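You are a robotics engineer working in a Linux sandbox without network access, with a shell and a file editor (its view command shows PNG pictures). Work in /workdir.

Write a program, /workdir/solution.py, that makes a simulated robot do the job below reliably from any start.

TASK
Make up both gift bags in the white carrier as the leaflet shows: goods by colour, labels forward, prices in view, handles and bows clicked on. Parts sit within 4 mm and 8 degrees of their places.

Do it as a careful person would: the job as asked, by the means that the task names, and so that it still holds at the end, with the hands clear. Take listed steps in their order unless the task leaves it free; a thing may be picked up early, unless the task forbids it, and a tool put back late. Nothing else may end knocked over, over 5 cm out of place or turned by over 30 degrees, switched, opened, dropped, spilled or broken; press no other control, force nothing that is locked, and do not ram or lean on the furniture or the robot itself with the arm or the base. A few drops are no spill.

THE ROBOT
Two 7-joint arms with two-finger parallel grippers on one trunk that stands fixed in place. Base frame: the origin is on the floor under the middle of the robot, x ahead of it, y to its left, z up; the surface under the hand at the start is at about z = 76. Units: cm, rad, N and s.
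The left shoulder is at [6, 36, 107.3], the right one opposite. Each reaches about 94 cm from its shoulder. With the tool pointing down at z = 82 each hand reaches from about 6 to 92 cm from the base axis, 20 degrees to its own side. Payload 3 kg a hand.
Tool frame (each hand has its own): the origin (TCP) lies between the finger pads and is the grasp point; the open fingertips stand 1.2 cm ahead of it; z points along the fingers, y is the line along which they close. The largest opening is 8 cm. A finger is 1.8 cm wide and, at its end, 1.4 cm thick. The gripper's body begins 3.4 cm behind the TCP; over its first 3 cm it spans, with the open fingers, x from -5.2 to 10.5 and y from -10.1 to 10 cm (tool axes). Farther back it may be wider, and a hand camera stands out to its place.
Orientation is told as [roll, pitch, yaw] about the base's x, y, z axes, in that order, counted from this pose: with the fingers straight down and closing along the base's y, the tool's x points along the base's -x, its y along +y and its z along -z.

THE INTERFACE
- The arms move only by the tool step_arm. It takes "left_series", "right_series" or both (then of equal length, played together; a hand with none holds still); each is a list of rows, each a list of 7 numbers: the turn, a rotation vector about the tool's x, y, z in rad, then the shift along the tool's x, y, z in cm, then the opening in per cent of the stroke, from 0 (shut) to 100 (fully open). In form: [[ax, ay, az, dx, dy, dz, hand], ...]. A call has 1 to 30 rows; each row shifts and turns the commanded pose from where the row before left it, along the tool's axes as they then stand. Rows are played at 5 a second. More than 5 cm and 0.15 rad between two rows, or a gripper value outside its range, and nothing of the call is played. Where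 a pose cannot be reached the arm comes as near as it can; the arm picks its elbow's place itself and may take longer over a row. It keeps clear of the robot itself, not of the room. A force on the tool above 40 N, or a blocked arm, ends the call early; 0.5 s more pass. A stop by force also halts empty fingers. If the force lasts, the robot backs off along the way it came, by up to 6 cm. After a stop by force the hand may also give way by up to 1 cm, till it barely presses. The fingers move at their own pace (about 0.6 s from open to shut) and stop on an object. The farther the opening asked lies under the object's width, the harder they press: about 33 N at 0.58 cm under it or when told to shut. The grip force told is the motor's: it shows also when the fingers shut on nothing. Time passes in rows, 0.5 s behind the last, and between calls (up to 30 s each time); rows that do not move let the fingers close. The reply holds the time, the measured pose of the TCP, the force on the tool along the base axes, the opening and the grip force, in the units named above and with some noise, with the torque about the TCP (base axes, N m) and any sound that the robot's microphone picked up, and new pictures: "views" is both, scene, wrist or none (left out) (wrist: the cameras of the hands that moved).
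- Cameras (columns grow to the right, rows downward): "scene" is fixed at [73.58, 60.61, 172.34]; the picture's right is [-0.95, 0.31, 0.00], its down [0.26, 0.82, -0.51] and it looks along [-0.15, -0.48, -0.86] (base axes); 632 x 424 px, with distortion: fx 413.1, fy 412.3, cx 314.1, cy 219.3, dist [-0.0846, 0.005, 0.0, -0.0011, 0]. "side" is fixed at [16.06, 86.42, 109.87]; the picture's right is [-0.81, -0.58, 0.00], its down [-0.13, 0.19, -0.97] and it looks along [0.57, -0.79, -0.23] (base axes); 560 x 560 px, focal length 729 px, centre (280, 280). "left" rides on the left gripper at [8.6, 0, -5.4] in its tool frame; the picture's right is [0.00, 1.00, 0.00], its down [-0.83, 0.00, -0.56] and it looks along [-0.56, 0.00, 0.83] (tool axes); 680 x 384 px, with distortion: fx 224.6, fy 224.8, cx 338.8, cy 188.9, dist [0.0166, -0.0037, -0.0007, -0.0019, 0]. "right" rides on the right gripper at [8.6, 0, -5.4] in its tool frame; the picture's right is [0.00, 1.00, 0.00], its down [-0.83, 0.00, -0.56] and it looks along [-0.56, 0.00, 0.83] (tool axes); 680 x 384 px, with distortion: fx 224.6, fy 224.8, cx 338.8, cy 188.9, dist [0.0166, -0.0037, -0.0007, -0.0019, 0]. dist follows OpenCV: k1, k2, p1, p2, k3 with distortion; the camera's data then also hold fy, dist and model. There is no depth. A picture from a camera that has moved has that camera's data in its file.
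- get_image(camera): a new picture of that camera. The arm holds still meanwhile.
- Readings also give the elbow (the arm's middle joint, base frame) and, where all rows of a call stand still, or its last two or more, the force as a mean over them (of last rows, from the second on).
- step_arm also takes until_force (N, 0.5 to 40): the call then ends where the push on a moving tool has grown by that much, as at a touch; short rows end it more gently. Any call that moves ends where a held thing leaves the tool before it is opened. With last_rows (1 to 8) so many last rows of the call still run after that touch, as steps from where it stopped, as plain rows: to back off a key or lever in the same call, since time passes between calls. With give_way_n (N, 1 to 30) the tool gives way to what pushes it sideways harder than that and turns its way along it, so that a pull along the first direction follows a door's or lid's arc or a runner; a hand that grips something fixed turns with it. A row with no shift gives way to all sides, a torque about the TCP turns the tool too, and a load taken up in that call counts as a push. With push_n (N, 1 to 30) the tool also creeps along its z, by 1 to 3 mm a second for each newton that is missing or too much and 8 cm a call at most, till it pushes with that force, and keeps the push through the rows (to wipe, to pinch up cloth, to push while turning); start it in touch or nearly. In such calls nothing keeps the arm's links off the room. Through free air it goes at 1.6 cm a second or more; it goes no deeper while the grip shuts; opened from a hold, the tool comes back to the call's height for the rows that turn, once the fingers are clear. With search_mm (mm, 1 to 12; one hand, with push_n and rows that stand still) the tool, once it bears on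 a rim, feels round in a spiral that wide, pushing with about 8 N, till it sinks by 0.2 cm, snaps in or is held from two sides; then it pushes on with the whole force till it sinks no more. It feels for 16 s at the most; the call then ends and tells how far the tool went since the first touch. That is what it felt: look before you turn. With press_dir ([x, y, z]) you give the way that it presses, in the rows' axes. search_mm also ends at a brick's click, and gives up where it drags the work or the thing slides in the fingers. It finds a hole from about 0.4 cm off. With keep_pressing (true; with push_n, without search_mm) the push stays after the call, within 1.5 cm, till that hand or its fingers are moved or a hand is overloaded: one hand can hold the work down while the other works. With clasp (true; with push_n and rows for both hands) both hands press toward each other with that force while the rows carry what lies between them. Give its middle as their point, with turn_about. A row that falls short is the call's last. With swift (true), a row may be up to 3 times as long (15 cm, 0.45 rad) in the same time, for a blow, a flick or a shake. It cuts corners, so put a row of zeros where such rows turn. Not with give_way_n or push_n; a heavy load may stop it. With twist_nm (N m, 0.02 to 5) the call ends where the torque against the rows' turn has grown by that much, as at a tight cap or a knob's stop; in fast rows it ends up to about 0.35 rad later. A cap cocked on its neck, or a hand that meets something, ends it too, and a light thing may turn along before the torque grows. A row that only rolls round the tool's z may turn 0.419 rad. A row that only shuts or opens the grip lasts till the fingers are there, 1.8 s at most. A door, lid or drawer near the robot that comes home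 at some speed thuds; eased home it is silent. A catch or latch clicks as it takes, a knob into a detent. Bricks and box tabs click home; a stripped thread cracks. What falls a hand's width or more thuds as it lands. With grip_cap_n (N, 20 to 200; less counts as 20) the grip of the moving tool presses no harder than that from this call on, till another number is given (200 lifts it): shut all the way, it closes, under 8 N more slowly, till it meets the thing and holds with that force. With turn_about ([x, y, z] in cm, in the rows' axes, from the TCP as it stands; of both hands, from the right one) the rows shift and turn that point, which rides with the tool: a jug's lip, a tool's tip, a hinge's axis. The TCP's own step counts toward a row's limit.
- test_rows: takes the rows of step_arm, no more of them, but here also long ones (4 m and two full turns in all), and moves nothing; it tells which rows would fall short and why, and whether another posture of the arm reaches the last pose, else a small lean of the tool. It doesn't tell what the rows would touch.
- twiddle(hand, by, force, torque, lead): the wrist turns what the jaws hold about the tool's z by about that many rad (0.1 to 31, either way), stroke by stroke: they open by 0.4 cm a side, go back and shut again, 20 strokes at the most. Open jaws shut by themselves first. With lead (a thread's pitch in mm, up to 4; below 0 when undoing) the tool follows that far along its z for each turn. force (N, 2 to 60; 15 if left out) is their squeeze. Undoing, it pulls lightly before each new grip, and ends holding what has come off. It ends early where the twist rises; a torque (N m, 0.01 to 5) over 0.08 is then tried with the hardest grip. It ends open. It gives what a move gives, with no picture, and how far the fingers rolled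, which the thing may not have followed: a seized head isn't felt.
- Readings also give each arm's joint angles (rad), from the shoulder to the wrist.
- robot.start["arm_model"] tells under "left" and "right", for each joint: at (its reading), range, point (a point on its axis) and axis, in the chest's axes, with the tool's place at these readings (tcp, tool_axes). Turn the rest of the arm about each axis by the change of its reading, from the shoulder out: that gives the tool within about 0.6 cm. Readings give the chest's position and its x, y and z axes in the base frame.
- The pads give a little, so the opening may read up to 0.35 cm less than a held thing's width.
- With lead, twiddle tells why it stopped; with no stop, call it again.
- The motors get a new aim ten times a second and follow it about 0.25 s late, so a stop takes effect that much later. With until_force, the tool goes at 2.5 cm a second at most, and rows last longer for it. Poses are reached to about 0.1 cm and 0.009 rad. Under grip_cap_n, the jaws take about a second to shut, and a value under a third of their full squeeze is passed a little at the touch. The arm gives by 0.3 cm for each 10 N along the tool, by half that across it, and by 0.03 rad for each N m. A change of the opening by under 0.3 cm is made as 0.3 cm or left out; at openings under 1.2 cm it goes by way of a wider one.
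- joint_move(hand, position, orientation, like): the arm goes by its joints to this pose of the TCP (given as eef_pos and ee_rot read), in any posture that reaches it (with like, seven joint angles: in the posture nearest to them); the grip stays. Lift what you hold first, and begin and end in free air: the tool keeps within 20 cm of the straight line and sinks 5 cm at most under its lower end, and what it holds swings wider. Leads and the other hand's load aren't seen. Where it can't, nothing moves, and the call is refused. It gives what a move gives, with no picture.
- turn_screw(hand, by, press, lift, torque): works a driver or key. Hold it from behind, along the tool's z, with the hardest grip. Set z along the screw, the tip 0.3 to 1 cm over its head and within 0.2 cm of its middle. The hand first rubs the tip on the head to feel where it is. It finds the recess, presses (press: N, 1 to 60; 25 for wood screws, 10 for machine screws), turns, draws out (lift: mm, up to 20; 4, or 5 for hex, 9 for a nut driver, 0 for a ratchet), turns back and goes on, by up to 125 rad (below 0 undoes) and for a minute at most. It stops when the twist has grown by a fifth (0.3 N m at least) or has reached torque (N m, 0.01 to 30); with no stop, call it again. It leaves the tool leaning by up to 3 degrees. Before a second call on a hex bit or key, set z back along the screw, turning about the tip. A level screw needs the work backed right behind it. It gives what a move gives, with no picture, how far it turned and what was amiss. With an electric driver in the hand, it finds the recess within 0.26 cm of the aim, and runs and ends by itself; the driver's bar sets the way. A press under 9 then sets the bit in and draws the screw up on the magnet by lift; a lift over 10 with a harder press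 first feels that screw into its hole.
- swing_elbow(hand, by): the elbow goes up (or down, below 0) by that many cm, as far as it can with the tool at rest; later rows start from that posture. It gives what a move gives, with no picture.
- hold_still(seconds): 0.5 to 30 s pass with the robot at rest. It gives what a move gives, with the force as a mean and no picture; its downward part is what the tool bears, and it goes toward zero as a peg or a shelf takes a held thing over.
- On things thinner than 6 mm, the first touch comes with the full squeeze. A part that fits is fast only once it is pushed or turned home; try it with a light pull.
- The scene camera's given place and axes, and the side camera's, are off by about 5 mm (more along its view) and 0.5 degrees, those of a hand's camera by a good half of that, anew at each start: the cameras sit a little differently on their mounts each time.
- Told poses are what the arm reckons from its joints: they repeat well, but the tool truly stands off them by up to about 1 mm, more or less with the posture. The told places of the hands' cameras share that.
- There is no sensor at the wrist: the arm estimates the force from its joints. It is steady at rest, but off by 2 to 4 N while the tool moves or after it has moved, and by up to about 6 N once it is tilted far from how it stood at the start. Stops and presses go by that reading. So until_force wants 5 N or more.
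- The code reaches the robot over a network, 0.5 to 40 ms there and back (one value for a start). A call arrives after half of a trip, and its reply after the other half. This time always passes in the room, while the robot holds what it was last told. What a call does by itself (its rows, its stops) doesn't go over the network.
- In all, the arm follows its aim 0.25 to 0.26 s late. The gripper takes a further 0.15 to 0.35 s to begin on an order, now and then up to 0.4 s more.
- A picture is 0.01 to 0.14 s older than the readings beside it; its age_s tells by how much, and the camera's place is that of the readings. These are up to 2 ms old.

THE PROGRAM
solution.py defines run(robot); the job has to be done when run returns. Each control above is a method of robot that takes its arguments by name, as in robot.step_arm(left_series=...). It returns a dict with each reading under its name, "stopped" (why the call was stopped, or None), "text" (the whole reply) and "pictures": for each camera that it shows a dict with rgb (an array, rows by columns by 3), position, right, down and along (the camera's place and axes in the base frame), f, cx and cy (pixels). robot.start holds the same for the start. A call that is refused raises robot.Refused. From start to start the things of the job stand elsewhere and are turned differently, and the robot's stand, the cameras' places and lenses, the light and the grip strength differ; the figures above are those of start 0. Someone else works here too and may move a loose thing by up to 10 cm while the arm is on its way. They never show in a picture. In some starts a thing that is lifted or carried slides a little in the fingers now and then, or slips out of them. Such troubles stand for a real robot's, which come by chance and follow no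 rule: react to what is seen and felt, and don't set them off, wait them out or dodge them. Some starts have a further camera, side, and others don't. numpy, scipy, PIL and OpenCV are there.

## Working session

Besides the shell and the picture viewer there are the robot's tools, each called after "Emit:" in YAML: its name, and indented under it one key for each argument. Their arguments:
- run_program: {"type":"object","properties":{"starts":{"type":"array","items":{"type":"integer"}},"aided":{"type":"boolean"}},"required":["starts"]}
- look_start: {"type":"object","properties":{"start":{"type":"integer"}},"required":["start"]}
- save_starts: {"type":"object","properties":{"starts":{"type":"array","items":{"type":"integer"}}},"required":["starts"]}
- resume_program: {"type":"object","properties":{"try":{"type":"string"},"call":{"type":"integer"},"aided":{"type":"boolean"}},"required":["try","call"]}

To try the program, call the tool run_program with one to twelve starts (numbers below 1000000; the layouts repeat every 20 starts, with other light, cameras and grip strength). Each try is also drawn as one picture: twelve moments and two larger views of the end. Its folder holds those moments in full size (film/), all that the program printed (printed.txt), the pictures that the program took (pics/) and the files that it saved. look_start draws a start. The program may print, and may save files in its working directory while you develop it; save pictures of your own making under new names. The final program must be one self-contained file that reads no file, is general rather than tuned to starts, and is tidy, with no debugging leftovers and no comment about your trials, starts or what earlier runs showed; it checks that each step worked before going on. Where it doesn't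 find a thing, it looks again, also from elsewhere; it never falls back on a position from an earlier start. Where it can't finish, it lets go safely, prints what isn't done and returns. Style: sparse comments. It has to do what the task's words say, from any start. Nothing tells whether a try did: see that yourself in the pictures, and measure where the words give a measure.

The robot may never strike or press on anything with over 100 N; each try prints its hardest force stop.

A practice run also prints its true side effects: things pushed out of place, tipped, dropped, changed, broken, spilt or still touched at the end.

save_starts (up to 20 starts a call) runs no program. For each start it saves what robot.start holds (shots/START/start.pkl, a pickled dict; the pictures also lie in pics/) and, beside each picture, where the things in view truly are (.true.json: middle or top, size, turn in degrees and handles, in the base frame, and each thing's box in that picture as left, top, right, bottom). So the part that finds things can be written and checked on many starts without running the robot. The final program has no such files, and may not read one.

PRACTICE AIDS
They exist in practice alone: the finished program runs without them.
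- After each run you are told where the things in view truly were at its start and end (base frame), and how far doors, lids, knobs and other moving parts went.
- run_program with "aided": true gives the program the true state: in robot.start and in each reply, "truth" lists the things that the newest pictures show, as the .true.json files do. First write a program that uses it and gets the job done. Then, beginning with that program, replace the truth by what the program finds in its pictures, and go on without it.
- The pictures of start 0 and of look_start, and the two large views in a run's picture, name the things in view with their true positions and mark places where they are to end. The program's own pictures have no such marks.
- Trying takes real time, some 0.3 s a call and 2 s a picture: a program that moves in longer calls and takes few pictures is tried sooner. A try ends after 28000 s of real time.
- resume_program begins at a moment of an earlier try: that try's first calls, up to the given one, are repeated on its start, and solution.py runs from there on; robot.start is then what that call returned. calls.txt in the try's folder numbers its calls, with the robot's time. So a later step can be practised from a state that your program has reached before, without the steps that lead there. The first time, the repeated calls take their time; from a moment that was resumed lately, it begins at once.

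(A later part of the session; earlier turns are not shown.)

```bash
cd /workdir && cat src/h_plan.py src/i_look.py
```

```text
# ---------------------------------------------------------------- ways to hold each part

# What a grasp is good for: to seat the part, to carry it and hand it over, or only to lay it elsewhere.
SEATS, CARRIES, SHIFTS = range(3)
# The tool's frame in the part's, the width held, the opening to come with, a cost and the use.
Grasp = namedtuple("Grasp", "frame width opening cost use")
STANDOFF = 6.0
BOTTLES = ("gel", "mist")


def pinches(centre, closing, approach, tilts, width, opening, cost=0.0, use=SEATS, back=0.0):
    """Both ways round, and tilted about the line along which the fingers close."""
    found = []
    for tilt, side in itertools.product(tilts, (1, -1)):
        y, z = side * unit(closing), spin(unit(closing) * np.radians(tilt)) @ unit(approach)
        T = frame(np.array(centre) - back * z, np.array([np.cross(y, z), y, z]).T)
        found.append(Grasp(T, width, opening, cost + (tilt / 50) ** 2, use))
    return found


def fan(limit, step=15):
    return np.arange(-limit, limit + 1, step)


def cap_pinches(height, width):
    return [g for a in range(0, 180, 15) for g in pinches((0, 0, height), turn(EZ, a)[:3, 0], -EZ, fan(60), width, width + 2.2)]


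def nips(skin, centre):
    """Pinches on a flat part from either face, wherever two of its edges lie about parallel."""
    found = []
    for angle, side, lean, tilt in itertools.product(range(0, 180, 12), (90, -90), fan(15), fan(30)):
        R = (turn(EY, angle) @ turn(EX, side + lean) @ turn(EY, tilt))[:3, :3]
        local = (skin - centre) @ R
        for aside, back in itertools.product(np.arange(-4.2, 4.3, 0.7), (0.2, 0.8)):
            tcp = aside * turn(EY, angle)[:3, 0] @ R - back * EZ
            beyond = np.maximum(np.abs(local[:, 0] - tcp[0]) - 0.9, local[:, 2] - tcp[2] - 1.2)
            inner, outer = local[beyond < -0.3, 1], local[beyond < 0.3, 1]
            if len(inner) > 20 and 1.5 < np.ptp(outer) < min(np.ptp(inner) + 0.55, 7.05):
                tcp[1] = (outer.min() + outer.max()) / 2
                cost = 2 * (np.ptp(outer) - np.ptp(inner)) + back / 2 + abs(aside) / 6 + (lean / 25) ** 2 + (tilt / 50) ** 2
                found += [Grasp(frame(centre + R @ tcp, R) @ turn(EZ, flip), np.ptp(inner), min(8, np.ptp(outer) + 1.2), cost, SHIFTS)
                          for flip in (0, 180)]
    return found


@lru_cache(None)
def grasps(kind):
    found, shape = [], SHAPES[kind]
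    if kind == "tote":
        for s in (-1, 1):
            for y in (-2.2, 2.2):
                found += pinches((s * 6.3, y, 8.6), EX, -EZ, fan(45), 0.3, 2.2, 0.2)
            found += pinches((0, s * 5.2, 8.6), EY, -EZ, fan(45), 0.3, 2.2)
    elif kind == "flag":
        found += pinches((0, 0, 8), EX, -EZ, fan(60, 7.5), 4.2, 6.0, back=0.2)
        found += pinches((0, 0, 8), EY, -EZ, fan(90), 0.2, 2.0, back=0.5)
        found += pinches((0, 0, 3.8), EY, EZ, (-90, -60, 60, 90), 0.2, 2.0, use=CARRIES)
    elif kind == "pouf":
        found += pinches((0, 0, 6.9), EY, -EZ, fan(45), 3.7, 5.4, back=0.9)
    elif kind == "gel":
        found += cap_pinches(15.4, 3.6)
        for s, z in itertools.product((-1, 1), (6, 8, 10)):
            found += pinches((0, 0, z), EX, (0, s, -0.27), fan(30), 6.6, 8, 1, CARRIES, 0.4)
    elif kind == "mist":
        found += cap_pinches(17.5, 3.1)
        for a, z, (use, back) in itertools.product(fan(35, 5), (5.5, 7.5, 9.5), ((CARRIES, 0.5), (SHIFTS, 1.1), (SHIFTS, 1.6))):
            across, toward = turn(EZ, a)[:3, :2].T
            found += pinches((0, 0, z), across, -toward, fan(30), 4.5, 5.9, back + abs(z - 7.5) / 4 + abs(a) / 50, use, back)
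    elif kind == "handle":
        found += pinches((0, 0, 16.1), EY, -EZ, fan(60, 7.5), 0.5, 2.4)
        for s in (-1, 1):
            found += pinches((0, 0, 16.1), EZ, s * EY, fan(45), 0.5, 2.4, 0.5, CARRIES)
            found += pinches((s * 5.78, 0, 14.78), EY, (-s, 0, -1), fan(45), 0.5, 2.4, 0.2, CARRIES)
            for closing, approach in ((EY, -s * EX), (EX, EY), (EX, -EY)):
                found += pinches((s * 7.1, 0, 10), closing, approach, fan(45), 0.5, 2.4, 0.5, CARRIES)
    elif kind == "bow":
        found += pinches((0, 0, 4.6), EY, -EZ, fan(90), 3.8, 5.4, back=0.9)
        for s in (-1, 1):
            found += pinches((s * 2.2, 0, 4), EY, -s * EX, fan(30), 3.0, 5.4, 0.5, CARRIES, 0.3)
            for back in (0, 0.5, 1.0):
                found += pinches((0, 0, 0.15), EX, (0, s, 0.4), fan(40, 10), 1.8, 3.2, 0.3 + back, CARRIES, back)
        found += nips(np.vstack([solid.skin(0.15) for solid in (*shape.solids[:3], RIBBON.solids[0])]), np.array([0, 0, 4.0]))
    return [g for g in found if fingers(round(g.opening, 1)).clearance(g.frame, shape.skin) > 0.1
            and PALM.clearance(g.frame, shape.skin) > 0.15]


def holds(options, pose, rise, space, slack=0.0):
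    """For each grasp, the cost to one arm of holding the part at this pose and lifting it; infinite if it can't."""
    hand, cost = space.arm.name, np.full(len(options), np.inf)
    tools = pose @ np.array([g.frame for g in options]).reshape(-1, 4, 4)
    index = np.nonzero((np.linalg.norm(tools[:, :3, 3] - 20.7 * tools[:, :3, 2] - SHOULDER[hand], axis=1) < 81)
                       & (tools[:, 2, 2] < 0.3))[0]
    if not len(index):
        return cost
    tools, margin = tools[index], 0.08 - 0.06 * slack
    solved = [postures(hand, T, margin) for T in (shift(0, 0, rise) @ tools, tools @ shift(0, 0, -STANDOFF))]
    solved.append(solve_arm(hand, tools, solved[1][0], 12, margin))
    ok = np.all([met & (space.arm_room(q) > 0.5 - slack) for q, met in solved], 0)
    least = np.max([strain(q) for q, _ in solved], 0) + [options[i].cost for i in index]
    rough = 0
    for n in np.nonzero(ok)[0][np.argsort(least[ok])]:
        grasp, T = options[index[n]], tools[n]
        if grasp.use == SHIFTS and rough > 20:
            continue
        ways = [T @ shift(0, 0, -d) for d in (0, 3, STANDOFF)] + [moved(T, (0, 0, f * rise)) for f in (0.5, 1)]
        tips = space.least(fingers(round(grasp.opening, 1)), [T @ shift(0, 0, -d) for d in (0, 2, 4)], 0.12 - 0.3 * slack)
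        palm = tips and space.least(PALM, ways, 0.5 - 0.4 * slack)
        if palm:
            cost[index[n]] = least[n] + 0.15 / (tips + 0.12) + 0.8 / (palm + 0.5)
            rough += grasp.use == SHIFTS
    return cost


def passable(given, taken):
    """Whether one hand can come to a grasp, and the other leave its own, without the two touching."""
    if SHIFTS in (given.use, taken.use) or given.frame[:3, 2] @ taken.frame[:3, 2] > 0.3 or apart(given.frame, taken.frame)[0] < 2:
        return False
    for fixed, moving in ((given, taken), (taken, given)):
        tips, palm = (apply(fixed.frame, s.skin) for s in (fingers(round(fixed.width, 1)), PALM))
        for T in (moving.frame, moving.frame @ shift(0, 0, -2), moving.frame @ shift(0, 0, -STANDOFF)):
            if PALM.clearance(T, np.vstack([tips, palm])) < 1 or fingers(moving.opening).clearance(T, palm) < 1 or \
                    min(fingers(round(w, 1)).clearance(T, tips) for w in (moving.opening, moving.width)) < 0.45:
                return False
    return True


# ---------------------------------------------------------------- planning a part's way to its seat

# Where each part sits in its host; how high it is lifted from the table, and how high above its seat it is lined up.
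SEAT = {"flag": shift(4.42, -4.4, 4.5), "pouf": shift(-1.9, -2.6, 4.5), "gel": shift(-2.62, 2.6, 0.45),
        "mist": shift(3.66, 2.6, 0.45), "handle": shift(0, 0, 6.6), "bow": shift(0, 0, 15.2)}
POCKETS = shift(-8.75, 0, 0.95), shift(8.75, 0, 0.95)
LIFT = {"tote": 3, "flag": 3, "pouf": 3.5, "gel": 2.5, "mist": 2.5, "handle": 5.5, "bow": 3}
HOVER = {"tote": 2.9, "flag": 6.2, "pouf": 6.4, "gel": 10.4, "mist": 10.4, "handle": 9.3, "bow": 2.8}
# How far each part may be tipped forward to stay put on the table.
AT_REST = {"tote": (0,), "flag": (), "pouf": (0,), "gel": (0, 90, -90), "mist": (0, 90), "handle": (), "bow": (82, -82)}

# What to do next with a part held so: "seat" it, "rest" it at a pose, or "pass" it at a pose to the other hand's grasp.
Step = namedtuple("Step", "cost arm grasp action pose taken", defaults=(None, None))


def lift_of(part):
    return (HOVER if part.host else LIFT)[part.kind]


def cheapest(costs, count):
    return [i for i in np.argsort(costs)[:count] if np.isfinite(costs[i])]


class Plan:
    """The cheapest way to bring a part to its goal: directly, by way of the table, or from hand to hand.

    With no goal, the part is only to be put down, upright if it can stand.
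    """

    def __init__(self, rig, part, goal, shunned=()):
        self.rig, self.part, self.goal, self.options = rig, part, goal, list(grasps(part.kind))
        self.spaces, self.count = [rig.space(arm, part, alone=True) for arm in rig.arms], len(self.options)
        self.fits = lru_cache(None)(lambda i, j: passable(self.options[i], self.options[j]))
        if part.holder:
            self.options.append(part.holder.grasp._replace(frame=inv(part.holder.grip)))
        self.uses = np.array([[g.use for g in self.options]] * 2)
        self.penalty = np.array([[2.0 * sum(a is arm and g is grasp for a, g in shunned) for grasp in self.options] for arm in rig.arms])
        if part.holder:
            self.penalty[1 - rig.arms.index(part.holder), -1] = np.inf
            self.now = np.where(np.arange(len(self.options)) == self.count, self.penalty, np.inf)
        else:
            fit_for = (self.uses == SEATS) == standing(part.pose) if part.kind in BOTTLES else self.uses >= SEATS
            self.now = self.holds(part.pose, lift_of(part), fit_for) + self.penalty
        seating = (self.uses == SEATS) & np.isfinite(self.penalty)
        self.last = np.where(seating, 0, np.inf) if goal is None else self.holds(goal, HOVER[part.kind], seating)

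    def holds(self, pose, rise, wanted):
        cost = np.full(wanted.shape, np.inf)
        for row, space, wish in zip(cost, self.spaces, wanted):
            for slack, index in enumerate((np.nonzero(wish[:self.count])[0], self.count + np.nonzero(wish[self.count:])[0])):
                row[index] = holds([self.options[i] for i in index], pose, rise, space, slack)
        return cost

    def step(self, costs, extra, *action):
        k, i = np.unravel_index(costs.argmin(), costs.shape)
        return Step(costs[k, i] + extra, self.rig.arms[k], self.options[i], *action)

    def best(self):
        step = self.step(self.now + self.last, np.inf if self.goal is None else 0, "seat")
        self.last[:, self.count:] = np.inf
        if np.isinf(step.cost) or step.cost > 6 and not self.part.holder:
            if self.goal is not None and self.part.kind in ("flag", "handle", "bow"):
                step = min([step, *self.passes()], key=lambda s: s.cost)
            if step.cost > 12 or step.action == "seat":
                step = min([step, *self.rests()], key=lambda s: s.cost)
        return step if np.isfinite(step.cost) else None

    def onward(self):
        """What is left to do, for each grasp by which the part might be picked up lying."""
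        cost = np.full(self.last.shape, np.inf)
        for k, i in np.argwhere(self.uses[:, :self.count] == CARRIES):
            if self.part.kind in BOTTLES or self.goal is None:
                cost[k, i] = 6
            else:
                cost[k, i] = next((3 + self.last[1 - k, j] for j in cheapest(self.last[1 - k], 8) if self.fits(i, j)), np.inf)
        return cost

    def rests(self):
        kind, steps = self.part.kind, []
        for tip in AT_REST[kind] if np.isfinite(self.now).any() else ():
            onward, leeway = self.onward() if tip else self.last, shift(0, 0, 0.6 * (kind == "bow"))
            for poses in free_places(self.rig, self.part, tip, self.spaces[0], 0 if self.goal is not None else self.part.middle[1]):
                for pose in poses:
                    put = self.now + self.holds(leeway @ pose, LIFT[kind], np.isfinite(self.now))
                    if np.isfinite(put).any():
                        after = (self.holds(pose, LIFT[kind], np.isfinite(onward)) + onward).min()
                        steps.append(self.step(put, 3 + after, "rest", pose))
                if any(s.cost < self.now.min() + onward.min() + 8 for s in steps):
                    return steps
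        return steps

    def passes(self):
        options, ways, now = self.options, [], np.where(self.uses == SHIFTS, np.inf, self.now)
        first, last = ([cheapest(row, 14) for row in costs] for costs in (now, self.last + self.penalty))
        for k in (0, 1):
            ways += [(now[k, i] + self.last[1 - k, j] + self.penalty[1 - k, j] + 3, k, i, j) for i in first[k] for j in last[1 - k]]
            ways += [(now[k, i] + self.last[k, j] + options[m].cost + self.penalty[1 - k, m] + 7, k, i, m, j)
                     for i in first[k] for j in last[k] for m in np.nonzero(self.uses[k, :self.count] != SHIFTS)[0]]
        meet = lru_cache(None)(lambda k, i, j: self.meeting(k, options[i], options[j]))
        for cost, k, *chain in sorted(ways):
            pairs = list(zip(chain, chain[1:]))
            if all(self.fits(*pair) for pair in pairs) and all(meet((k + n) % 2, *pair) is not None for n, pair in enumerate(pairs)):
                return [Step(cost, self.rig.arms[k], options[chain[0]], "pass", meet(k, *pairs[0]), options[chain[1]])]
            if meet.cache_info().currsize > 25:
                break
        return []

    def meeting(self, k, given, taken):
        """A pose of the part in free air at which both arms hold it with ease."""
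        turns = Rotation.random(500, random_state=1).as_matrix()
        ways = turns @ np.array([given.frame[:3, 2], taken.frame[:3, 2]])[::1 - 2 * k].T
        turns = turns[np.argsort(ways[:, 1, 0] - ways[:, 1, 1] + 0.6 * ways[:, 2].sum(1) - 0.6 * ways[:, 0].sum(1))[:90]]
        middle = (given.frame[:3, 3] + taken.frame[:3, 3]) / 2
        for place in ((self.rig.brink + 6, 0, 101), (self.rig.brink + 6, 0, 108), (52, 0, 108)):
            poses = np.array([frame(place - R @ middle, R) for R in turns])
            cost, balls = np.zeros(len(poses)), []
            sides = ((self.spaces[k], given), (self.spaces[1 - k], taken))
            for space, grasp in sides:
                (q, ok), (away, also) = (postures(space.arm.name, poses @ grasp.frame @ shift(0, 0, -d), 0.08) for d in (0, STANDOFF))
                cost += np.where(ok & also & (space.arm_room(q) > 2), np.maximum(strain(q), strain(away)), np.inf)
                balls.append(links(space.arm.name, q)[1])
            cost[np.linalg.norm(balls[0][:, :, None] - balls[1][:, None], axis=3).min((1, 2)) < 2 * Space.BALL + 6] = np.inf
            for i in cheapest(cost, None):
                if all(space.hand_room(poses[i] @ grasp.frame @ shift(0, 0, -d), grasp.opening) > 2
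                       for space, grasp in sides for d in (0, STANDOFF)) and self.spaces[0].room(poses[i], self.part.shape) > 2:
                    return poses[i]
        return None


def ground(rig, points):
    """The height of the bare cloth or board at points of the table top; nan where there is neither."""
    bare, seen = np.zeros((2, len(points)))
    for view in rig.overview:
        shown = view.shows(points) & (unit(view.pose[:3, 3] - points)[:, 2] > 0.8)
        bare, seen = bare + shown * (sample(view.pale, view.project(points)[:, None])[:, 0] > 0.6), seen + shown
    heights = np.where(bare > 0.6 * seen, TABLE, np.nan)
    for stand in rig.known():
        if stand.kind in ("tray", "board"):
            heights[(np.abs(apply(inv(stand.pose), points)[:, :2]) < stand.shape.high[:2]).all(1)] = TABLE + 0.8
    return heights


def free_places(rig, part, tip, space, side):
    """For a few places with room for a part that is tipped so, the handiest first: the poses it can have there."""
    shape, corner = SHAPES[part.kind], np.array([36, -66, TABLE])
    tipped = turn(EX, tip) @ frame(-shape.middle)
    tipped = shift(0, 0, -apply(tipped, shape.corners)[:, 2].min()) @ tipped
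    heights = ground(rig, corner + np.c_[np.argwhere(np.ones((60, 133))), np.zeros(60 * 133)]).reshape(60, 133)
    places = np.array([(x, y, TABLE) for x in np.arange(50, 80, 2.0) for y in np.arange(-50, 51, 2.0)])
    room = space.tree.query(places + (0, 0, 4.5))[0]
    cost = np.abs(places[:, 1] - side) / 10 + np.abs(places[:, 0] - 62) / 10 + 3 / np.clip(room - 3.5, 0.1, 6)
    foot, done = apply(tipped, shape.skin[::5]) * (1, 1, 0), []
    foot += 1.5 * unit(foot)
    for place in places[np.argsort(cost)]:
        if len(done) < 6 and all(np.linalg.norm(place - other) > 8 for other in done):
            poses = []
            for yaw in range(-180, 180, 30):
                under = heights[tuple(np.round(apply(upright(*place, yaw), foot) - corner).astype(int).T[:2])]
                if np.ptp(under) == 0 and space.room(upright(*place[:2], under[0] + 1.2, yaw) @ tipped, shape) > 1:
                    poses.append(upright(*place[:2], under[0], yaw) @ tipped)
            if len(poses) > 3:
                done.append(place)
                yield poses


# ---------------------------------------------------------------- choosing where to look from

# Eye, target and roll of the left camera's first round of the table; the right one's is its mirror image.
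ROUND = [((44, 52, 105), (72, 32, 78), 0), ((62, 46, 113), (70, 36, 76), 0), ((37, 26, 100), (75, 28, 81), 0),
         ((66, 22, 114), (72, 29, 76), 30), ((46, 4, 104), (72, 26, 79), 0), ((62, 8, 112), (71, 8, 76), 0),
         ((43, 16, 103), (70, -6, 78), 0), ((56, 34, 116), (70, 14, 78), -50)]


@lru_cache(None)
def stations(distance):
    """Tool frames round a target at the origin, and the directions of their cameras from it."""
    frames, toward = [], []
    for azimuth, elevation in itertools.product(range(0, 360, 15), (8, 22, 36, 52, 70)):
        way = (turn(EZ, azimuth) @ turn(EY, -elevation))[:3, 0]
        for scale, roll, raised in itertools.product((1, 1.35, 1.8), (0, 180), (0, 18)):
            frames.append(facing(way * distance * scale, (0, 0, 0), roll, raised))
            toward.append(way * scale)
    return np.array(frames), np.array(toward)


def viewpoints(rig, arm, points, subjects, wish, distance, space):
    """Free tool frames and postures from which the camera sees the points; the wish rates directions to the eye."""
    frames, ways = stations(distance)
    cost = wish(unit(ways)) + 2 * (np.linalg.norm(ways, axis=1) - 1)
    frames = shift(*points.mean(0)) @ frames
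    wrists = frames[:, :3, 3] - 20.7 * frames[:, :3, 2]
    room = np.minimum(space.ball_room(wrists), space.ball_room((wrists + 2 * frames[:, :3, 3]) / 3) + 3)
    cost[(np.linalg.norm(wrists - SHOULDER[arm.name], axis=1) > 79) | (frames[:, 2, 2] > 0.2) | (room < 2)] = np.inf
    index = np.argsort(cost)[:min(300, np.isfinite(cost).sum())]
    if not len(index):
        return []
    q, ok = postures(arm.name, frames[index], 0.1)
    cost = cost[index] + strain(q) + 0.12 * np.linalg.norm(q - arm.joints, axis=1)
    cost[~ok | (space.arm_room(q) < 2)] = np.inf
    bodies = [(t.shape, t.pose) for t in rig.known(*subjects)] + arm.other.bodies()
    found = []
    for i in np.argsort(cost)[:np.isfinite(cost).sum()]:
        T = frames[index[i]]
        if len(found) > 2 and cost[i] >= found[2][0]:
            break
        room = space.hand_room(T, 8)
        if room > 1.7:
            eye = T @ CAMERA
            local, hidden = apply(inv(eye), points), np.zeros(len(points), bool)
            for shape, pose in (*bodies, (fingers(8), T)):
                hidden |= shape.hides(pose, eye[:3, 3], points, 0.2)
            hidden |= (np.abs(local[:, :2]) > local[:, 2:] * (1.4, 0.75)).any(1)
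            if hidden.mean() < 0.7:
                found = sorted(found + [(cost[i] + 5 * hidden.mean() + 3 - room, T, q[i])], key=lambda f: f[0])
    return [f[1:] for f in found[:3]]


def glances(rig, arm, points, subjects, count, distance=17, wish=None, taken=(), also=()):
    """Pictures of the points from places that differ from each other and from those of the views taken."""
    views, space = [], rig.space(arm, also=also)
    arm.opening = 8.0
    for _ in range(count):
        used = [unit(v.pose[:3, 3] - points.mean(0)) for v in (*taken, *views)]
        rate = lambda ways: (wish(ways) if wish else 0) + sum((4 * np.clip(ways @ u, 0, 1) ** 2 for u in used), 0 * ways[:, 0])
        if any(rig.reach(arm, *spot) for spot in viewpoints(rig, arm, points, subjects, rate, distance, space)):
            views.append(rig.shoot(arm))
    return views


def from_aside(ways):
    return 3 * ways[:, 2] ** 2


def from_above(ways):
    return 6 * (ways[:, 2] - 0.7) ** 2


def dots(thing, low=-np.inf, high=np.inf):
    """A few points spread over a thing, between two heights of its own."""
    skin = thing.shape.skin
    skin = skin[(skin[:, 2] >= low) & (skin[:, 2] <= high)]
    return apply(thing.pose, skin[::max(1, len(skin) // 40)])


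def clutter(leaflet):
    """The crowded ends of the table, which the leaflet stands among."""
    zones = [((86, 100), (-24, 20), (0, 33)), ((79, 88), (-28, -19), (0, 12)), ((78, 92), (5, 30), (0, 32)),
             ((70, 80), (7, 22), (0, 9)), ((-40, -21), (3, 20), (0, 32))]
    return Thing("clutter", None, leaflet.pose, Shape([box(*zone) for zone in zones], step=2.5))


def circuit(rig, lift=0):
    """A round of pictures, taken from above and in front of anything that may stand on the table."""
    unknown = [box((49, 110), (-80, 70), (TABLE, 97.5)), box((78, 110), (-80, 70), (TABLE, 109))]
    fences, views = rig.fences, []
    for arm in rig.arms:
        if arm.pose[0, 3] > 42 and not (rig.known() and rig.park(arm)):
            rig.must(rig.slide(arm, moved(arm.aim, (0, 0, max(0, 113 - arm.aim[2, 3]))), 20))
    rig.fences = fences + [Thing("unknown", None, np.eye(4), Shape(unknown, step=2.5))]
    try:
        rig.park(rig.right)
        for arm in rig.arms:
            mirror, arm.opening = np.array([1, arm.side, 1]), 8.0
            for eye, target, roll in ROUND:
                if rig.reach(arm, facing(np.add(eye, (0, 2 * lift, lift)) * mirror, target * mirror, roll * arm.side)):
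                    views.append(rig.shoot(arm))
            rig.park(arm)
    finally:
        rig.fences = fences
    return views


def take_stock(rig):
    """Calibrates the cameras and finds all the things of the job, with a second round for any that is missed."""
    wanted = [Thing(kind) for kind in ("leaflet", "carrier", "flag", "flag")]
    wanted += [Thing(kind, colour) for kind in ("tote", "gel", "pouf", "mist", "handle", "bow") for colour in COLOURS]
    rig.things, rig.overview = wanted, circuit(rig)
    calibrate(rig.arms, rig.overview)
    for lift in (0, 3):
        missed = [t for t in wanted if t.pose is None]
        if missed and lift:
            rig.overview += circuit(rig, lift)
        for thing in missed:
            find(thing, rig.overview, rig.known())
    for kind, held, slots in (("tray", "flag", FLAG_SLOTS), ("board", "handle", HANDLE_SLOTS)):
        rig.things.append(find_stand(kind, [t for t in rig.known() if t.kind == held], slots, rig.overview, rig.known()))
    survey_table(rig)


def survey_table(rig):
    """Notes the table's front edge, and its crowded ends."""
    rig.fences = [clutter(t) for t in rig.known() if t.kind == "leaflet"]
    xs = np.arange(42.0, 70)
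    level = np.isfinite(ground(rig, np.array([(x, y, TABLE) for x in xs for y in range(-20, 21, 2)]))).reshape(len(xs), -1)
    rig.brink = xs[np.argmax(level.mean(1) > 0.5)]
```

```bash
cd /workdir && cat src/j_track.py src/m_main.py src/x_dev.py
```

```text
# ---------------------------------------------------------------- keeping track of things

# How far (cm, degrees) a thing may be off, along and about the table's axes, or the tool's if it is held.
RESTING, LYING, SHIFTED = (0.25, 0.25, 0.1, 0.3, 0.3, 1.5), (0.25, 0.25, 0.2, 2, 2, 2), (1, 1, 0.1, 0.3, 0.3, 6)
GRIPPED, SLIPPED, RELEASED = (0.2, 0.1, 0.2, 1.2, 2, 2), (1, 0.2, 1, 3, 15, 6), (0.2, 0.2, 0.15, 2, 2, 2.5)
GLANCED, SPONGY = (0.12, 0.12, 0.05, 0.2, 0.2, 0.4), (0.3, 0.3, 0.3, 3, 3, 3)
# The least share of its edges that pictures bear out for a thing that is where it is thought to be.
SEEN = {"leaflet": 0.3, "carrier": 0.62, "tote": 0.42, "flag": 0.5, "pouf": 0.5, "gel": 0.33, "mist": 0.38,
        "handle": 0.42, "bow": 0.38}


def levelled(pose):
    return upright(*pose[:3, 3], heading(pose[:3, 0]))


def slips(part):
    """Poses that a part may have slid or swung to between the fingers."""
    tool = part.holder.pose
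    sag = unit(tool[2, :3] * (-1, 0, -1))
    return [tool @ frame(far * sag) @ turn(EY, angle) @ part.holder.grip for far in (0, 1, 2) for angle in (0, -14, 14, -32, 32)]


def track(thing, views, others, spread=None):
    """The belief that a thing has stayed put, unless a wider search explains the views clearly better."""
    held = thing.holder is not None
    anchor = thing.holder.pose if held else frame(thing.middle)
    if spread is None and held:
        spread = SPONGY if thing.kind == "bow" else GRIPPED
    elif spread is None:
        spread = RESTING if spread_for(thing, thing.pose) is UPRIGHT else LYING

    def trial(spread, start, reach):
        belief = Belief(thing, anchor, spread, start)
        fit([belief], views, others, reach)
        return belief

    wide = SLIPPED if held else SHIFTED
    stayed, rivals = trial(spread, thing.pose, 8), [trial(wide, thing.pose, 20)]
    if held and max(stayed.score, rivals[0].score) < SEEN[thing.kind] + 0.12:
        rivals += [trial(wide, T, 14) for T in slips(thing)[1:]]
    best = max(rivals, key=lambda b: b.score)
    return trial(spread, best.pose, 8) if best.score > stayed.score + 0.08 and best.support > stayed.support else stayed


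def measure(things, views, others, spreads=None):
    """Updates things that the same views show, above all with respect to each other; returns those that are missed."""
    beliefs = []
    for thing, spread in zip(things, spreads or [None] * len(things)):
        beliefs.append(track(thing, views, others + [t for t in things if t is not thing], spread))
    if len(beliefs) > 1:
        fit(beliefs, views, others, 5, 0.1)
    for belief in beliefs[::-1]:
        if belief.score >= SEEN[belief.thing.kind]:
            belief.thing.put(belief.pose)
    return [b.thing for b in beliefs if b.score < SEEN[b.thing.kind] and b.support / max(b.score, 0.01) > 20 or b.support < 5]


def sharpen(bow, handle, views, others):
    """Sets a held bow by its clip alone, since the ribbon is too vague to aim by."""
    solids = bow.shape.solids
    clip = Thing("bow", bow.colour, bow.pose, Shape(solids[:3] + [Solid(s.corners, BULK) for s in solids[3:]]))
    beliefs = [Belief(clip, bow.pose @ shift(0, 0, 1), (0.25, 0.25, 0.25, 2, 2, 2), bow.pose @ shift(0, y, 0)) for y in fan(0.3, 0.3)]
    for belief in beliefs:
        fit([belief], views, others + [handle], 8)
    best = max(beliefs, key=lambda b: b.score)
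    if best.score > 0.45:
        bow.put(best.pose)


def offset(part, goal):
    """How far (cm, degrees) a part's middle is from where it would be at the goal."""
    middle = frame(SHAPES[part.kind].middle)
    return apart(part.pose @ middle, goal @ middle)


def within(part, goal, far, wide):
    return np.less(offset(part, goal), (far, wide)).all()


def family(thing):
    return [thing] + [member for guest in thing.guests for member in family(guest)]


def audit(rig, views, wanted):
    """Checks on all that lies about, and searches for what has gone; tells whether the wanted thing is accounted for."""
    stands, moves, found = [t for t in rig.known() if t.kind in ("tray", "board")], [np.eye(4)], True
    for thing in rig.known(*stands):
        if thing is wanted or not (thing.holder or thing.host):
            before, others = thing.pose, rig.known(*family(thing))
            shown = best_views(thing, before, views)
            if shown and measure([thing], shown, others) and not find(thing, views, others):
                found &= thing is not wanted
            if not within(thing, before, 2, 180):
                thing.lodge(None)
                moves.append(levelled(thing.pose) @ inv(levelled(before)))
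    for stand in stands:
        poses = [upright(*T[:2, 3], TABLE, heading(T[:3, 0])) for T in np.array(moves) @ stand.pose]
        stand.pose = max((refined(stand, T, views, rig.known(stand), SHIFTED) for T in poses), key=lambda b: b.score).pose
    return found


# ---------------------------------------------------------------- the job

def tasks(rig):
    """The leaflet's steps in their order: for each the parts that will do, their host and their seat in it."""
    named = {t.name: t for t in rig.things}
    left, right = colours_shown(named["leaflet"], rig.overview)
    flags = [t for t in rig.things if t.kind == "flag"]
    steps = [([named[f"{colour} tote"]], named["carrier"], pocket) for colour, pocket in ((right, POCKETS[1]), (left, POCKETS[0]))]
    order = [(kind, colour) for colour in (right, left) for kind in ("flag", "pouf")]
    order += [(kind, colour) for kind in ("gel", "mist", "handle", "bow") for colour in (left, right)]
    for kind, colour in order:
        parts = flags if kind == "flag" else [named[f"{colour} {kind}"]]
        steps.append((parts, named[f"{colour} {'handle' if kind == 'bow' else 'tote'}"], SEAT[kind]))
    return steps


def run(robot):
    rig = Rig(robot)
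    job = Job(rig)
    take_stock(rig)
    work(job)


def work(job):
    rig = job.rig
    for parts, host, seat in tasks(rig):
        if any(p.host is host for p in parts):
            continue
        parts = [p for p in parts if not p.host]
        part = min(parts, key=lambda p: getattr(Plan(rig, p, host.pose @ seat).best(), "cost", np.inf)) if len(parts) > 1 else parts[0]
        if part.kind == "bow":
            job.inspect(part)
        if not job.install(part, host, seat):
            break
    for arm in rig.arms:
        rig.park(arm)


# ================================================================ development only
import pickle, time, sys, traceback, os, re
np.set_printoptions(precision=2, suppress=True, linewidth=220)
NAMES = {'gift tote': 'tote', 'rose pouf': 'pouf', 'shower gel': 'gel', 'body mist': 'mist', 'tote handle': 'handle', 'clip bow': 'bow', 'price flag': 'flag', 'bag carrier': 'carrier'}
def p6(T): return np.r_[T[:3, 3], Rotation.from_matrix(T[:3, :3]).as_euler('xyz', degrees=True)]
def s6(T): x = p6(T); return '[%.2f %.2f %.2f|%.1f %.1f %.1f]' % tuple(x)
def from_truth(ts):
    out = []
    for t in ts:
        k = [v for n, v in NAMES.items() if n in t['name']]
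        if not k: continue
        k = k[0]; c = {'purple': 'purple', 'violet': 'purple', 'orange': 'orange', 'citrus': 'orange'}.get(t['name'].split()[0])
        out.append(Thing(k, c, upright(*t['centre'], t['yaw']) @ turn(EX, t['tilt'] if k != 'flag' else -t['tilt']) @ shift(0, 0, -t['size'][2] / 2))); out[-1].t = t
    return out
LOG, TAG, TRACE, CALLS, TRUTH, T0 = [], [''], [], [0], [None], time.time()
def note(*a): TRACE.append(' '.join(str(x) for x in a))
class Proxy:
    def __init__(s, r): s.r = r; s.start = r.start; s.Refused = r.Refused
    def __getattr__(s, n):
        def call(**k):
            CALLS[0] += 1; rep = getattr(s.r, n)(**k)
            if n == 'get_image': TRUTH[0] = rep.get('truth'); return rep
            h = 'left' if 'left_series' in k or k.get('hand') == 'left' else 'right'
            extra = [l for l in rep['text'].split('\n') if not re.match(r'(time|left_|right_|chest|truth|(left|right) joints allow)', l) and l.strip()]
            opts = {a: (np.round(b, 2).tolist() if a == 'press_dir' else b) for a, b in k.items() if 'series' not in a and a not in ('position', 'orientation', 'like')}
            note('  #%d %.1f %s %s' % (CALLS[0], rep['time'], h[0], n if n != 'step_arm' else len(k[h + '_series'])), opts or '', np.round(rep[h + '_eef_pos'], 2), 'F', np.round(rep[h + '_ft_force'], 1), 'w', rep[h + '_grip_width'], ' / '.join(extra)[:260])
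            return rep
        return call
def versus(t):
    c = [u for u in from_truth(TRUTH[0] or []) if u.name == t.name]
    if not c or t.pose is None: return ''
    mid = apply(t.pose, (0, 0, c[0].t['size'][2] / 2)); u = min(c, key=lambda u: np.linalg.norm(u.t['centre'] - mid))
    return 'err %s yaw %.1f tilt %.1f/%s' % (mid - u.t['centre'], (heading(t.pose[:3, 0]) - u.t['yaw'] + 180) % 360 - 180, np.degrees(np.arccos(min(1, t.pose[2, 2]))), u.t['tilt'])
def _shoot(self, arm):
    r = self.robot.get_image(camera=arm.name); pic = r['pictures'][arm.name]
    v = View(pic, arm.lens, arm.bodies()[:1] + arm.other.bodies()); v.id = len(LOG)
    LOG.append(dict(tag=TAG[0], hand=arm.name, pic={k: x for k, x in pic.items() if k != 'rgb'}, png=cv2.imencode('.jpg', pic['rgb'], [1, 97, cv2.IMWRITE_JPEG_SAMPLING_FACTOR, cv2.IMWRITE_JPEG_SAMPLING_FACTOR_444])[1], lens=arm.lens, truth=r.get('truth'), time=self.reply['time'],
                    poses={a.name: a.pose for a in self.arms}, widths={a.name: a.width for a in self.arms}, joints={a.name: a.joints for a in self.arms}, things=[(t.kind, t.colour, t.pose) for t in self.known()]))
    note('  #%d view %d %s' % (CALLS[0], v.id, arm.name[0])); return v
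Rig.shoot = _shoot
_fit = fit
SCORES = {}
def fit(beliefs, views, *a):
    r = _fit(beliefs, views, *a)
    for b in beliefs: SCORES.setdefault(b.thing, []).append(b)
    return r
_measure, _find = measure, find
def measure(things, views, others, spreads=None):
    SCORES.clear(); old = [t.pose for t in things]; r = _measure(things, views, others, spreads)
    for t, T in zip(things, old):
        m = frame(t.shape.middle); S = SCORES[t]
        note('    fit', [getattr(v, 'id', -1) for v in views], t.name, 's' + '/'.join('%.2f' % b.score for b in S[:2] + S[2:][-2:]), 'n%d' % S[-1].support, 'd', s6(inv(T @ m) @ t.pose @ m), versus(t), 'LOST' * (t in r))
    return r
def find(thing, views, others):
    SCORES.clear(); r = _find(thing, views, others)
    note('    find', thing.name, r, 's%.2f' % max([b.score for S in SCORES.values() for b in S] + [0]), s6(thing.pose) if r else '', 'unfaced' * (not thing.faced), versus(thing) if len(LOG) > 16 else '')
    return r
def wrap(name):
    f = getattr(Job, name)
    def g(self, *a, **k):
        part = [x for x in a if isinstance(x, Thing)][:1]; old = TAG[0]
        TAG[0] = (part[0].name + ' ' if part else '') + name
        st = [x for x in a if isinstance(x, Step)]
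        note(TAG[0].upper() if name == 'install' else ' ' + TAG[0], *(['%s %s c%.1f w%.1f' % (st[0].arm.name, st[0].action, st[0].cost, st[0].grasp.width), s6(st[0].grasp.frame)] if st else []))
        if name in ('install', 'inspect'): checkpoint(self.rig, part[0].name)
        try: r = f(self, *a, **k)
        except Trouble as e: note('   !!', name, type(e).__name__, e); raise
        finally: TAG[0] = old
        if name == 'install': note(' = %s' % part[0].name, s6(inv(a[1].pose @ a[2]) @ part[0].pose) if part[0].pose is not None and a[1].pose is not None else None, 'real %.0fs' % (time.time() - T0))
        return r
    setattr(Job, name, g)
for _n in [n for n in vars(Job) if n in ('install', 'fetch', 'rest', 'hand_over', 'seat', 'seek', 'inspect', 'turn_to_view', 'verify', 'put_down', 'stand_up', 'rake')]: wrap(_n)
STATES = {}
def checkpoint(rig, name):
    idx = {id(t): i for i, t in enumerate(rig.things)}
    STATES[CALLS[0]] = dict(name=name, things=[(t.kind, t.colour, t.pose, t.faced, idx.get(id(t.host))) for t in rig.things], arms=[(a.aim, a.opening, a.lens.fix, a.lens.white) for a in rig.arms])
    note('checkpoint', CALLS[0])
def restore(rig, run, call):
    S = pickle.load(open(run + '/states.pkl', 'rb'))[call]; CALLS[0] = call
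    rig.things = [Thing(*t[:3]) for t in S['things']]
    for t, s in zip(rig.things, S['things']):
        t.faced = s[3]; t.lodge(None if s[4] is None else rig.things[s[4]])
    for a, s in zip(rig.arms, S['arms']): a.aim, a.opening, a.lens.fix, a.lens.white = s
    for s in pickle.load(open(run + '/log.pkl', 'rb'))[:16]:
        h = s['hand']; o = 'left' if h == 'right' else 'right'; s['lens'] = rig.arms[h == 'right'].lens; LOG.append(s)
        rig.overview.append(View(dict(s['pic'], rgb=cv2.imdecode(s['png'], 1)), s['lens'], [(fingers(8), s['poses'][h]), (PALM, s['poses'][o])]))
    survey_table(rig)
def dump():
    pickle.dump([dict(s, lens=(s['lens'].fix, s['lens'].white)) for s in LOG], open('log.pkl', 'wb'))
    pickle.dump(STATES, open('states.pkl', 'wb')); open('trace.txt', 'w').write('\n'.join(TRACE) + '\n')
_run, RESUME = run, None
def run(robot):
    global take_stock
    try:
        if RESUME: take_stock = lambda rig: restore(rig, *RESUME)
        _run(Proxy(robot))
    except BaseException:
        note(traceback.format_exc()); print(''.join(traceback.format_exc().splitlines(True)[-3:]))
    dump(); print('real %.0fs calls %d' % (time.time() - T0, CALLS[0]))
```

```bash
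cd /workdir && cat src/k_work.py
```

```text
# ---------------------------------------------------------------- handling the parts

# How high above its seat a part meets the rim that it has to pass.
ENTRY = {"tote": 1.45, "flag": 2.5, "pouf": 2.5, "gel": 9.05, "mist": 9.05, "handle": 2.55, "bow": 1.2}
CLICKING = ("handle", "bow")
SETBACKS = 2


class Astray(Trouble):
    """A thing is not where it was thought to be."""

    def __init__(self, thing, what):
        super().__init__(f"the {thing.name} {what}")
        self.thing = thing


class Job:
    def __init__(self, rig):
        self.rig, self.shunned = rig, []

    def measure(self, views, *things, spreads=None):
        return measure(things, views, self.rig.known(*things), spreads)

    def expect(self, views, *things):
        for thing in self.measure(views, *things):
            raise Astray(thing, "is not where it was")

    def seek(self, part):
        """Looks for a thing round where it was last, then all over the table."""
        rig, last, arms = self.rig, part.middle, sorted(self.rig.arms, key=lambda arm: -arm.side * part.middle[1])
        views = []
        for arm in arms:
            if len(views) < 4 and not arm.load:
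                rig.park(arm.other)
                views += glances(rig, arm, ring(*last[:2], TABLE + 4, 7, 12), [part], 5 - len(views), 26, from_above, views)
        others = rig.known(part, *part.guests)
        if not measure([part], views, others):
            return
        if not find(part, views, others) and not find(part, views + circuit(rig), others):
            part.pose = None
            raise Trouble(f"the {part.name} was not found again")
        part.lodge(None)

    def inspect(self, part):
        """Finds a bow's pose anew from close by, as it can lie in many ways that look alike from afar."""
        rig, arm = self.rig, max(self.rig.arms, key=lambda arm: arm.side * part.middle[1])
        rig.park(arm.other)
        views = glances(rig, arm, dots(part), [part], 5, 14, from_above)
        if not find(part, views, rig.known(part)):
            raise Astray(part, "is not where it was")

    def grips(self, arm, grasp):
        return 0.45 * grasp.width - 0.03 < arm.width < grasp.width + 0.6

    def take(self, arm, part, grasp):
        """Shuts the hand on a part that it stands off from."""
        rig, goal = self.rig, part.pose @ grasp.frame
        rig.must(rig.creep(arm, goal @ shift(0, 0, 1.5 - STANDOFF), 6))
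        rig.creep(arm, goal @ shift(0, 0, -1.5), 2.5, until_force=7) or rig.creep(arm, goal, 1.5, until_force=6)
        if apart(arm.pose, goal)[0] < 0.4:
            rig.set_jaws(arm, 0)
            if self.grips(arm, grasp):
                part.lodge(None)
                arm.load, arm.grasp, part.holder = part, grasp, arm
                part.put(part.pose)
                part.squash(arm.width / grasp.width)
                return
        self.shunned.append((arm, grasp))
        rig.set_jaws(arm, grasp.opening)
        rig.slide(arm, goal @ shift(0, 0, -STANDOFF), 6)
        raise Astray(part, "could not be taken")

    def let_go(self, arm):
        arm.disown()
        self.rig.set_jaws(arm, arm.grasp.opening)
        self.rig.must(self.rig.slide(arm, arm.aim @ shift(0, 0, -STANDOFF), 6))

    def still_held(self, arm):
        part = arm.load
        if part and not self.grips(arm, arm.grasp):
            arm.disown()
            raise Astray(part, "slipped out of the hand")

    def fetch(self, part, step):
        rig, arm, grasp, lift = self.rig, step.arm, step.grasp, lift_of(part)
        rig.park(arm.other)
        arm.opening = grasp.opening
        rig.travel(arm, part.pose @ grasp.frame @ shift(0, 0, -STANDOFF))
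        before = part.pose
        self.expect([rig.shoot(arm)], part)
        if np.less(offset(part, before), (0.7, 8)).all():
            self.take(arm, part, grasp)
            rig.must(rig.slide(arm, moved(arm.aim, (0, 0, lift)), 5))
            self.still_held(arm)

    def carry(self, part, pose):
        arm = part.holder
        self.rig.park(arm.other)
        self.rig.travel(arm, pose @ inv(arm.grip))
        self.still_held(arm)

    def watch(self, part, *hosts, count=2, drop=0):
        """Measures a held part by pictures from both hands; tells whether it is held much as was thought."""
        rig, arm, before = self.rig, part.holder, part.pose
        sweep = [Thing("hand", None, moved(arm.pose, (0, 0, -f * drop)), PALM) for f in (0.5, 1)]
        points = np.vstack([dots(part)] + [dots(host, host.shape.high[2] - 3) for host in hosts])
        views = [rig.shoot(arm)]
        views += glances(rig, arm.other, points, [part, *hosts], count, 17, from_aside, views, sweep)
        if not part.faced:
            orient(part, views, rig.known(part))
            if not part.faced:
                part.put(part.pose @ turn(EZ, 120 if part.kind == "mist" else 180))
                return False
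        self.expect(views, part, *hosts)
        return np.less(offset(part, before), (1.5, 10)).all()

    def rest(self, part, pose):
        rig, arm = self.rig, part.holder
        at = lambda height: moved(pose, (0, 0, height)) @ inv(arm.grip)
        self.carry(part, moved(pose, (0, 0, LIFT[part.kind])))
        if self.watch(part, count=1 + (not part.faced), drop=LIFT[part.kind]):
            rig.must(rig.creep(arm, at(1)))
            rig.creep(arm, at(-0.8), 1, until_force=6)
            self.let_go(arm)
            part.put(upright(*part.pose[:2, 3], TABLE, heading(part.pose[:3, 0])))
            self.expect([rig.shoot(a) for a in rig.arms], part)

    def hand_over(self, part, step):
        rig, giver, taker = self.rig, part.holder, part.holder.other
        self.carry(part, step.pose)
        if self.watch(part) and passable(giver.grasp._replace(frame=inv(giver.grip)), step.taken):
            taker.opening = step.taken.opening
            if not rig.reach(taker, part.pose @ step.taken.frame @ shift(0, 0, -STANDOFF)):
                self.shunned.append((taker, step.taken))
                raise Trouble(f"no free way for the {taker.name} hand")
            self.expect([rig.shoot(a) for a in rig.arms], part)
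            self.take(taker, part, step.taken)
            self.let_go(giver)
            self.still_held(taker)

    def lower(self, part, goal):
        """Lets a lined-up part down till it touches; returns how high above the goal that is."""
        rig, arm = self.rig, part.holder
        height = lambda: part.pose[2, 3] - goal[2, 3]
        entry = ENTRY[part.kind]
        for level, speed in ((entry + 1.2, 2.5), (entry + 0.3, 1.5), (entry - 0.8, 1), (0.7, 2.5), (-1, 1)):
            if level < height() + 0.3 and rig.creep(arm, moved(goal, (0, 0, level)) @ inv(arm.grip), speed, until_force=6):
                break
        self.still_held(arm)
        return height()

    def press(self, part, clicks):
        """Presses a part home, harder each time; tells whether it has clicked or else withstands a light pull."""
        rig, arm = self.rig, part.holder
        for force in (13, 21, 31):
            if rig.clicks == clicks:
                rig.slide(arm, moved(arm.aim, (0, 0, -0.4 - force / 12)), 0.8, until_force=force)
        if rig.clicks > clicks:
            return True
        home, loads = arm.pose, []
        for height in (0.1, 1):
            rig.slide(arm, moved(home, (0, 0, height)), 1, still=3)
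            loads.append(arm.force[2])
        rig.slide(arm, home, 1, until_force=12)
        return loads[1] < min(loads[0], 0) - 3.5

    def seat(self, part, host, seat):
        rig, arm, hover = self.rig, part.holder, HOVER[part.kind]
        self.carry(part, moved(host.pose @ seat, (0, 0, hover)))
        if not self.watch(part, host, drop=hover):
            return
        host.put(levelled(host.pose))
        clicks, goal = rig.clicks, host.pose @ seat
        rig.must(rig.creep(arm, moved(goal, (0, 0, hover)) @ inv(arm.grip)))
        home = -0.7 < self.lower(part, goal) < (0.9 if part.kind in CLICKING else 0.45)
        if home and part.kind in CLICKING:
            home = self.press(part, clicks)
        if not home:
            rig.slide(arm, moved(arm.aim, (0, 0, hover - part.pose[2, 3] + goal[2, 3])), 4)
            raise Trouble(f"the {part.name} did not go in")
        self.let_go(arm)
        part.lodge(host)
        self.measure([rig.shoot(a) for a in rig.arms], part, host, spreads=(RELEASED, None))
        host.put(levelled(host.pose))

    def install(self, part, host, seat):
        """Works a part to its seat step by step, planning anew after each; tells whether it got there."""
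        self.shunned, astray, setbacks = [], None, 0
        for _ in range(20):
            try:
                if astray and not astray.holder:
                    self.seek(astray)
                astray = None
                if part.host is host:
                    return True
                step = Plan(self.rig, part, host.pose @ seat, self.shunned).best()
                if step is None:
                    print(f"no way was found to handle the {part.name}")
                    return False
                if not part.holder:
                    self.fetch(part, step)
                elif step.action == "rest":
                    self.rest(part, step.pose)
                elif step.action == "pass":
                    self.hand_over(part, step)
                else:
                    self.seat(part, host, seat)
            except Trouble as trouble:
                print(trouble)
                astray, setbacks = getattr(trouble, "thing", None), setbacks + 1
                if part.pose is None or setbacks > SETBACKS:
                    return False
                if part.holder and not self.grips(part.holder, part.holder.grasp):
                    astray = part
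                    part.holder.disown()
        return False
```

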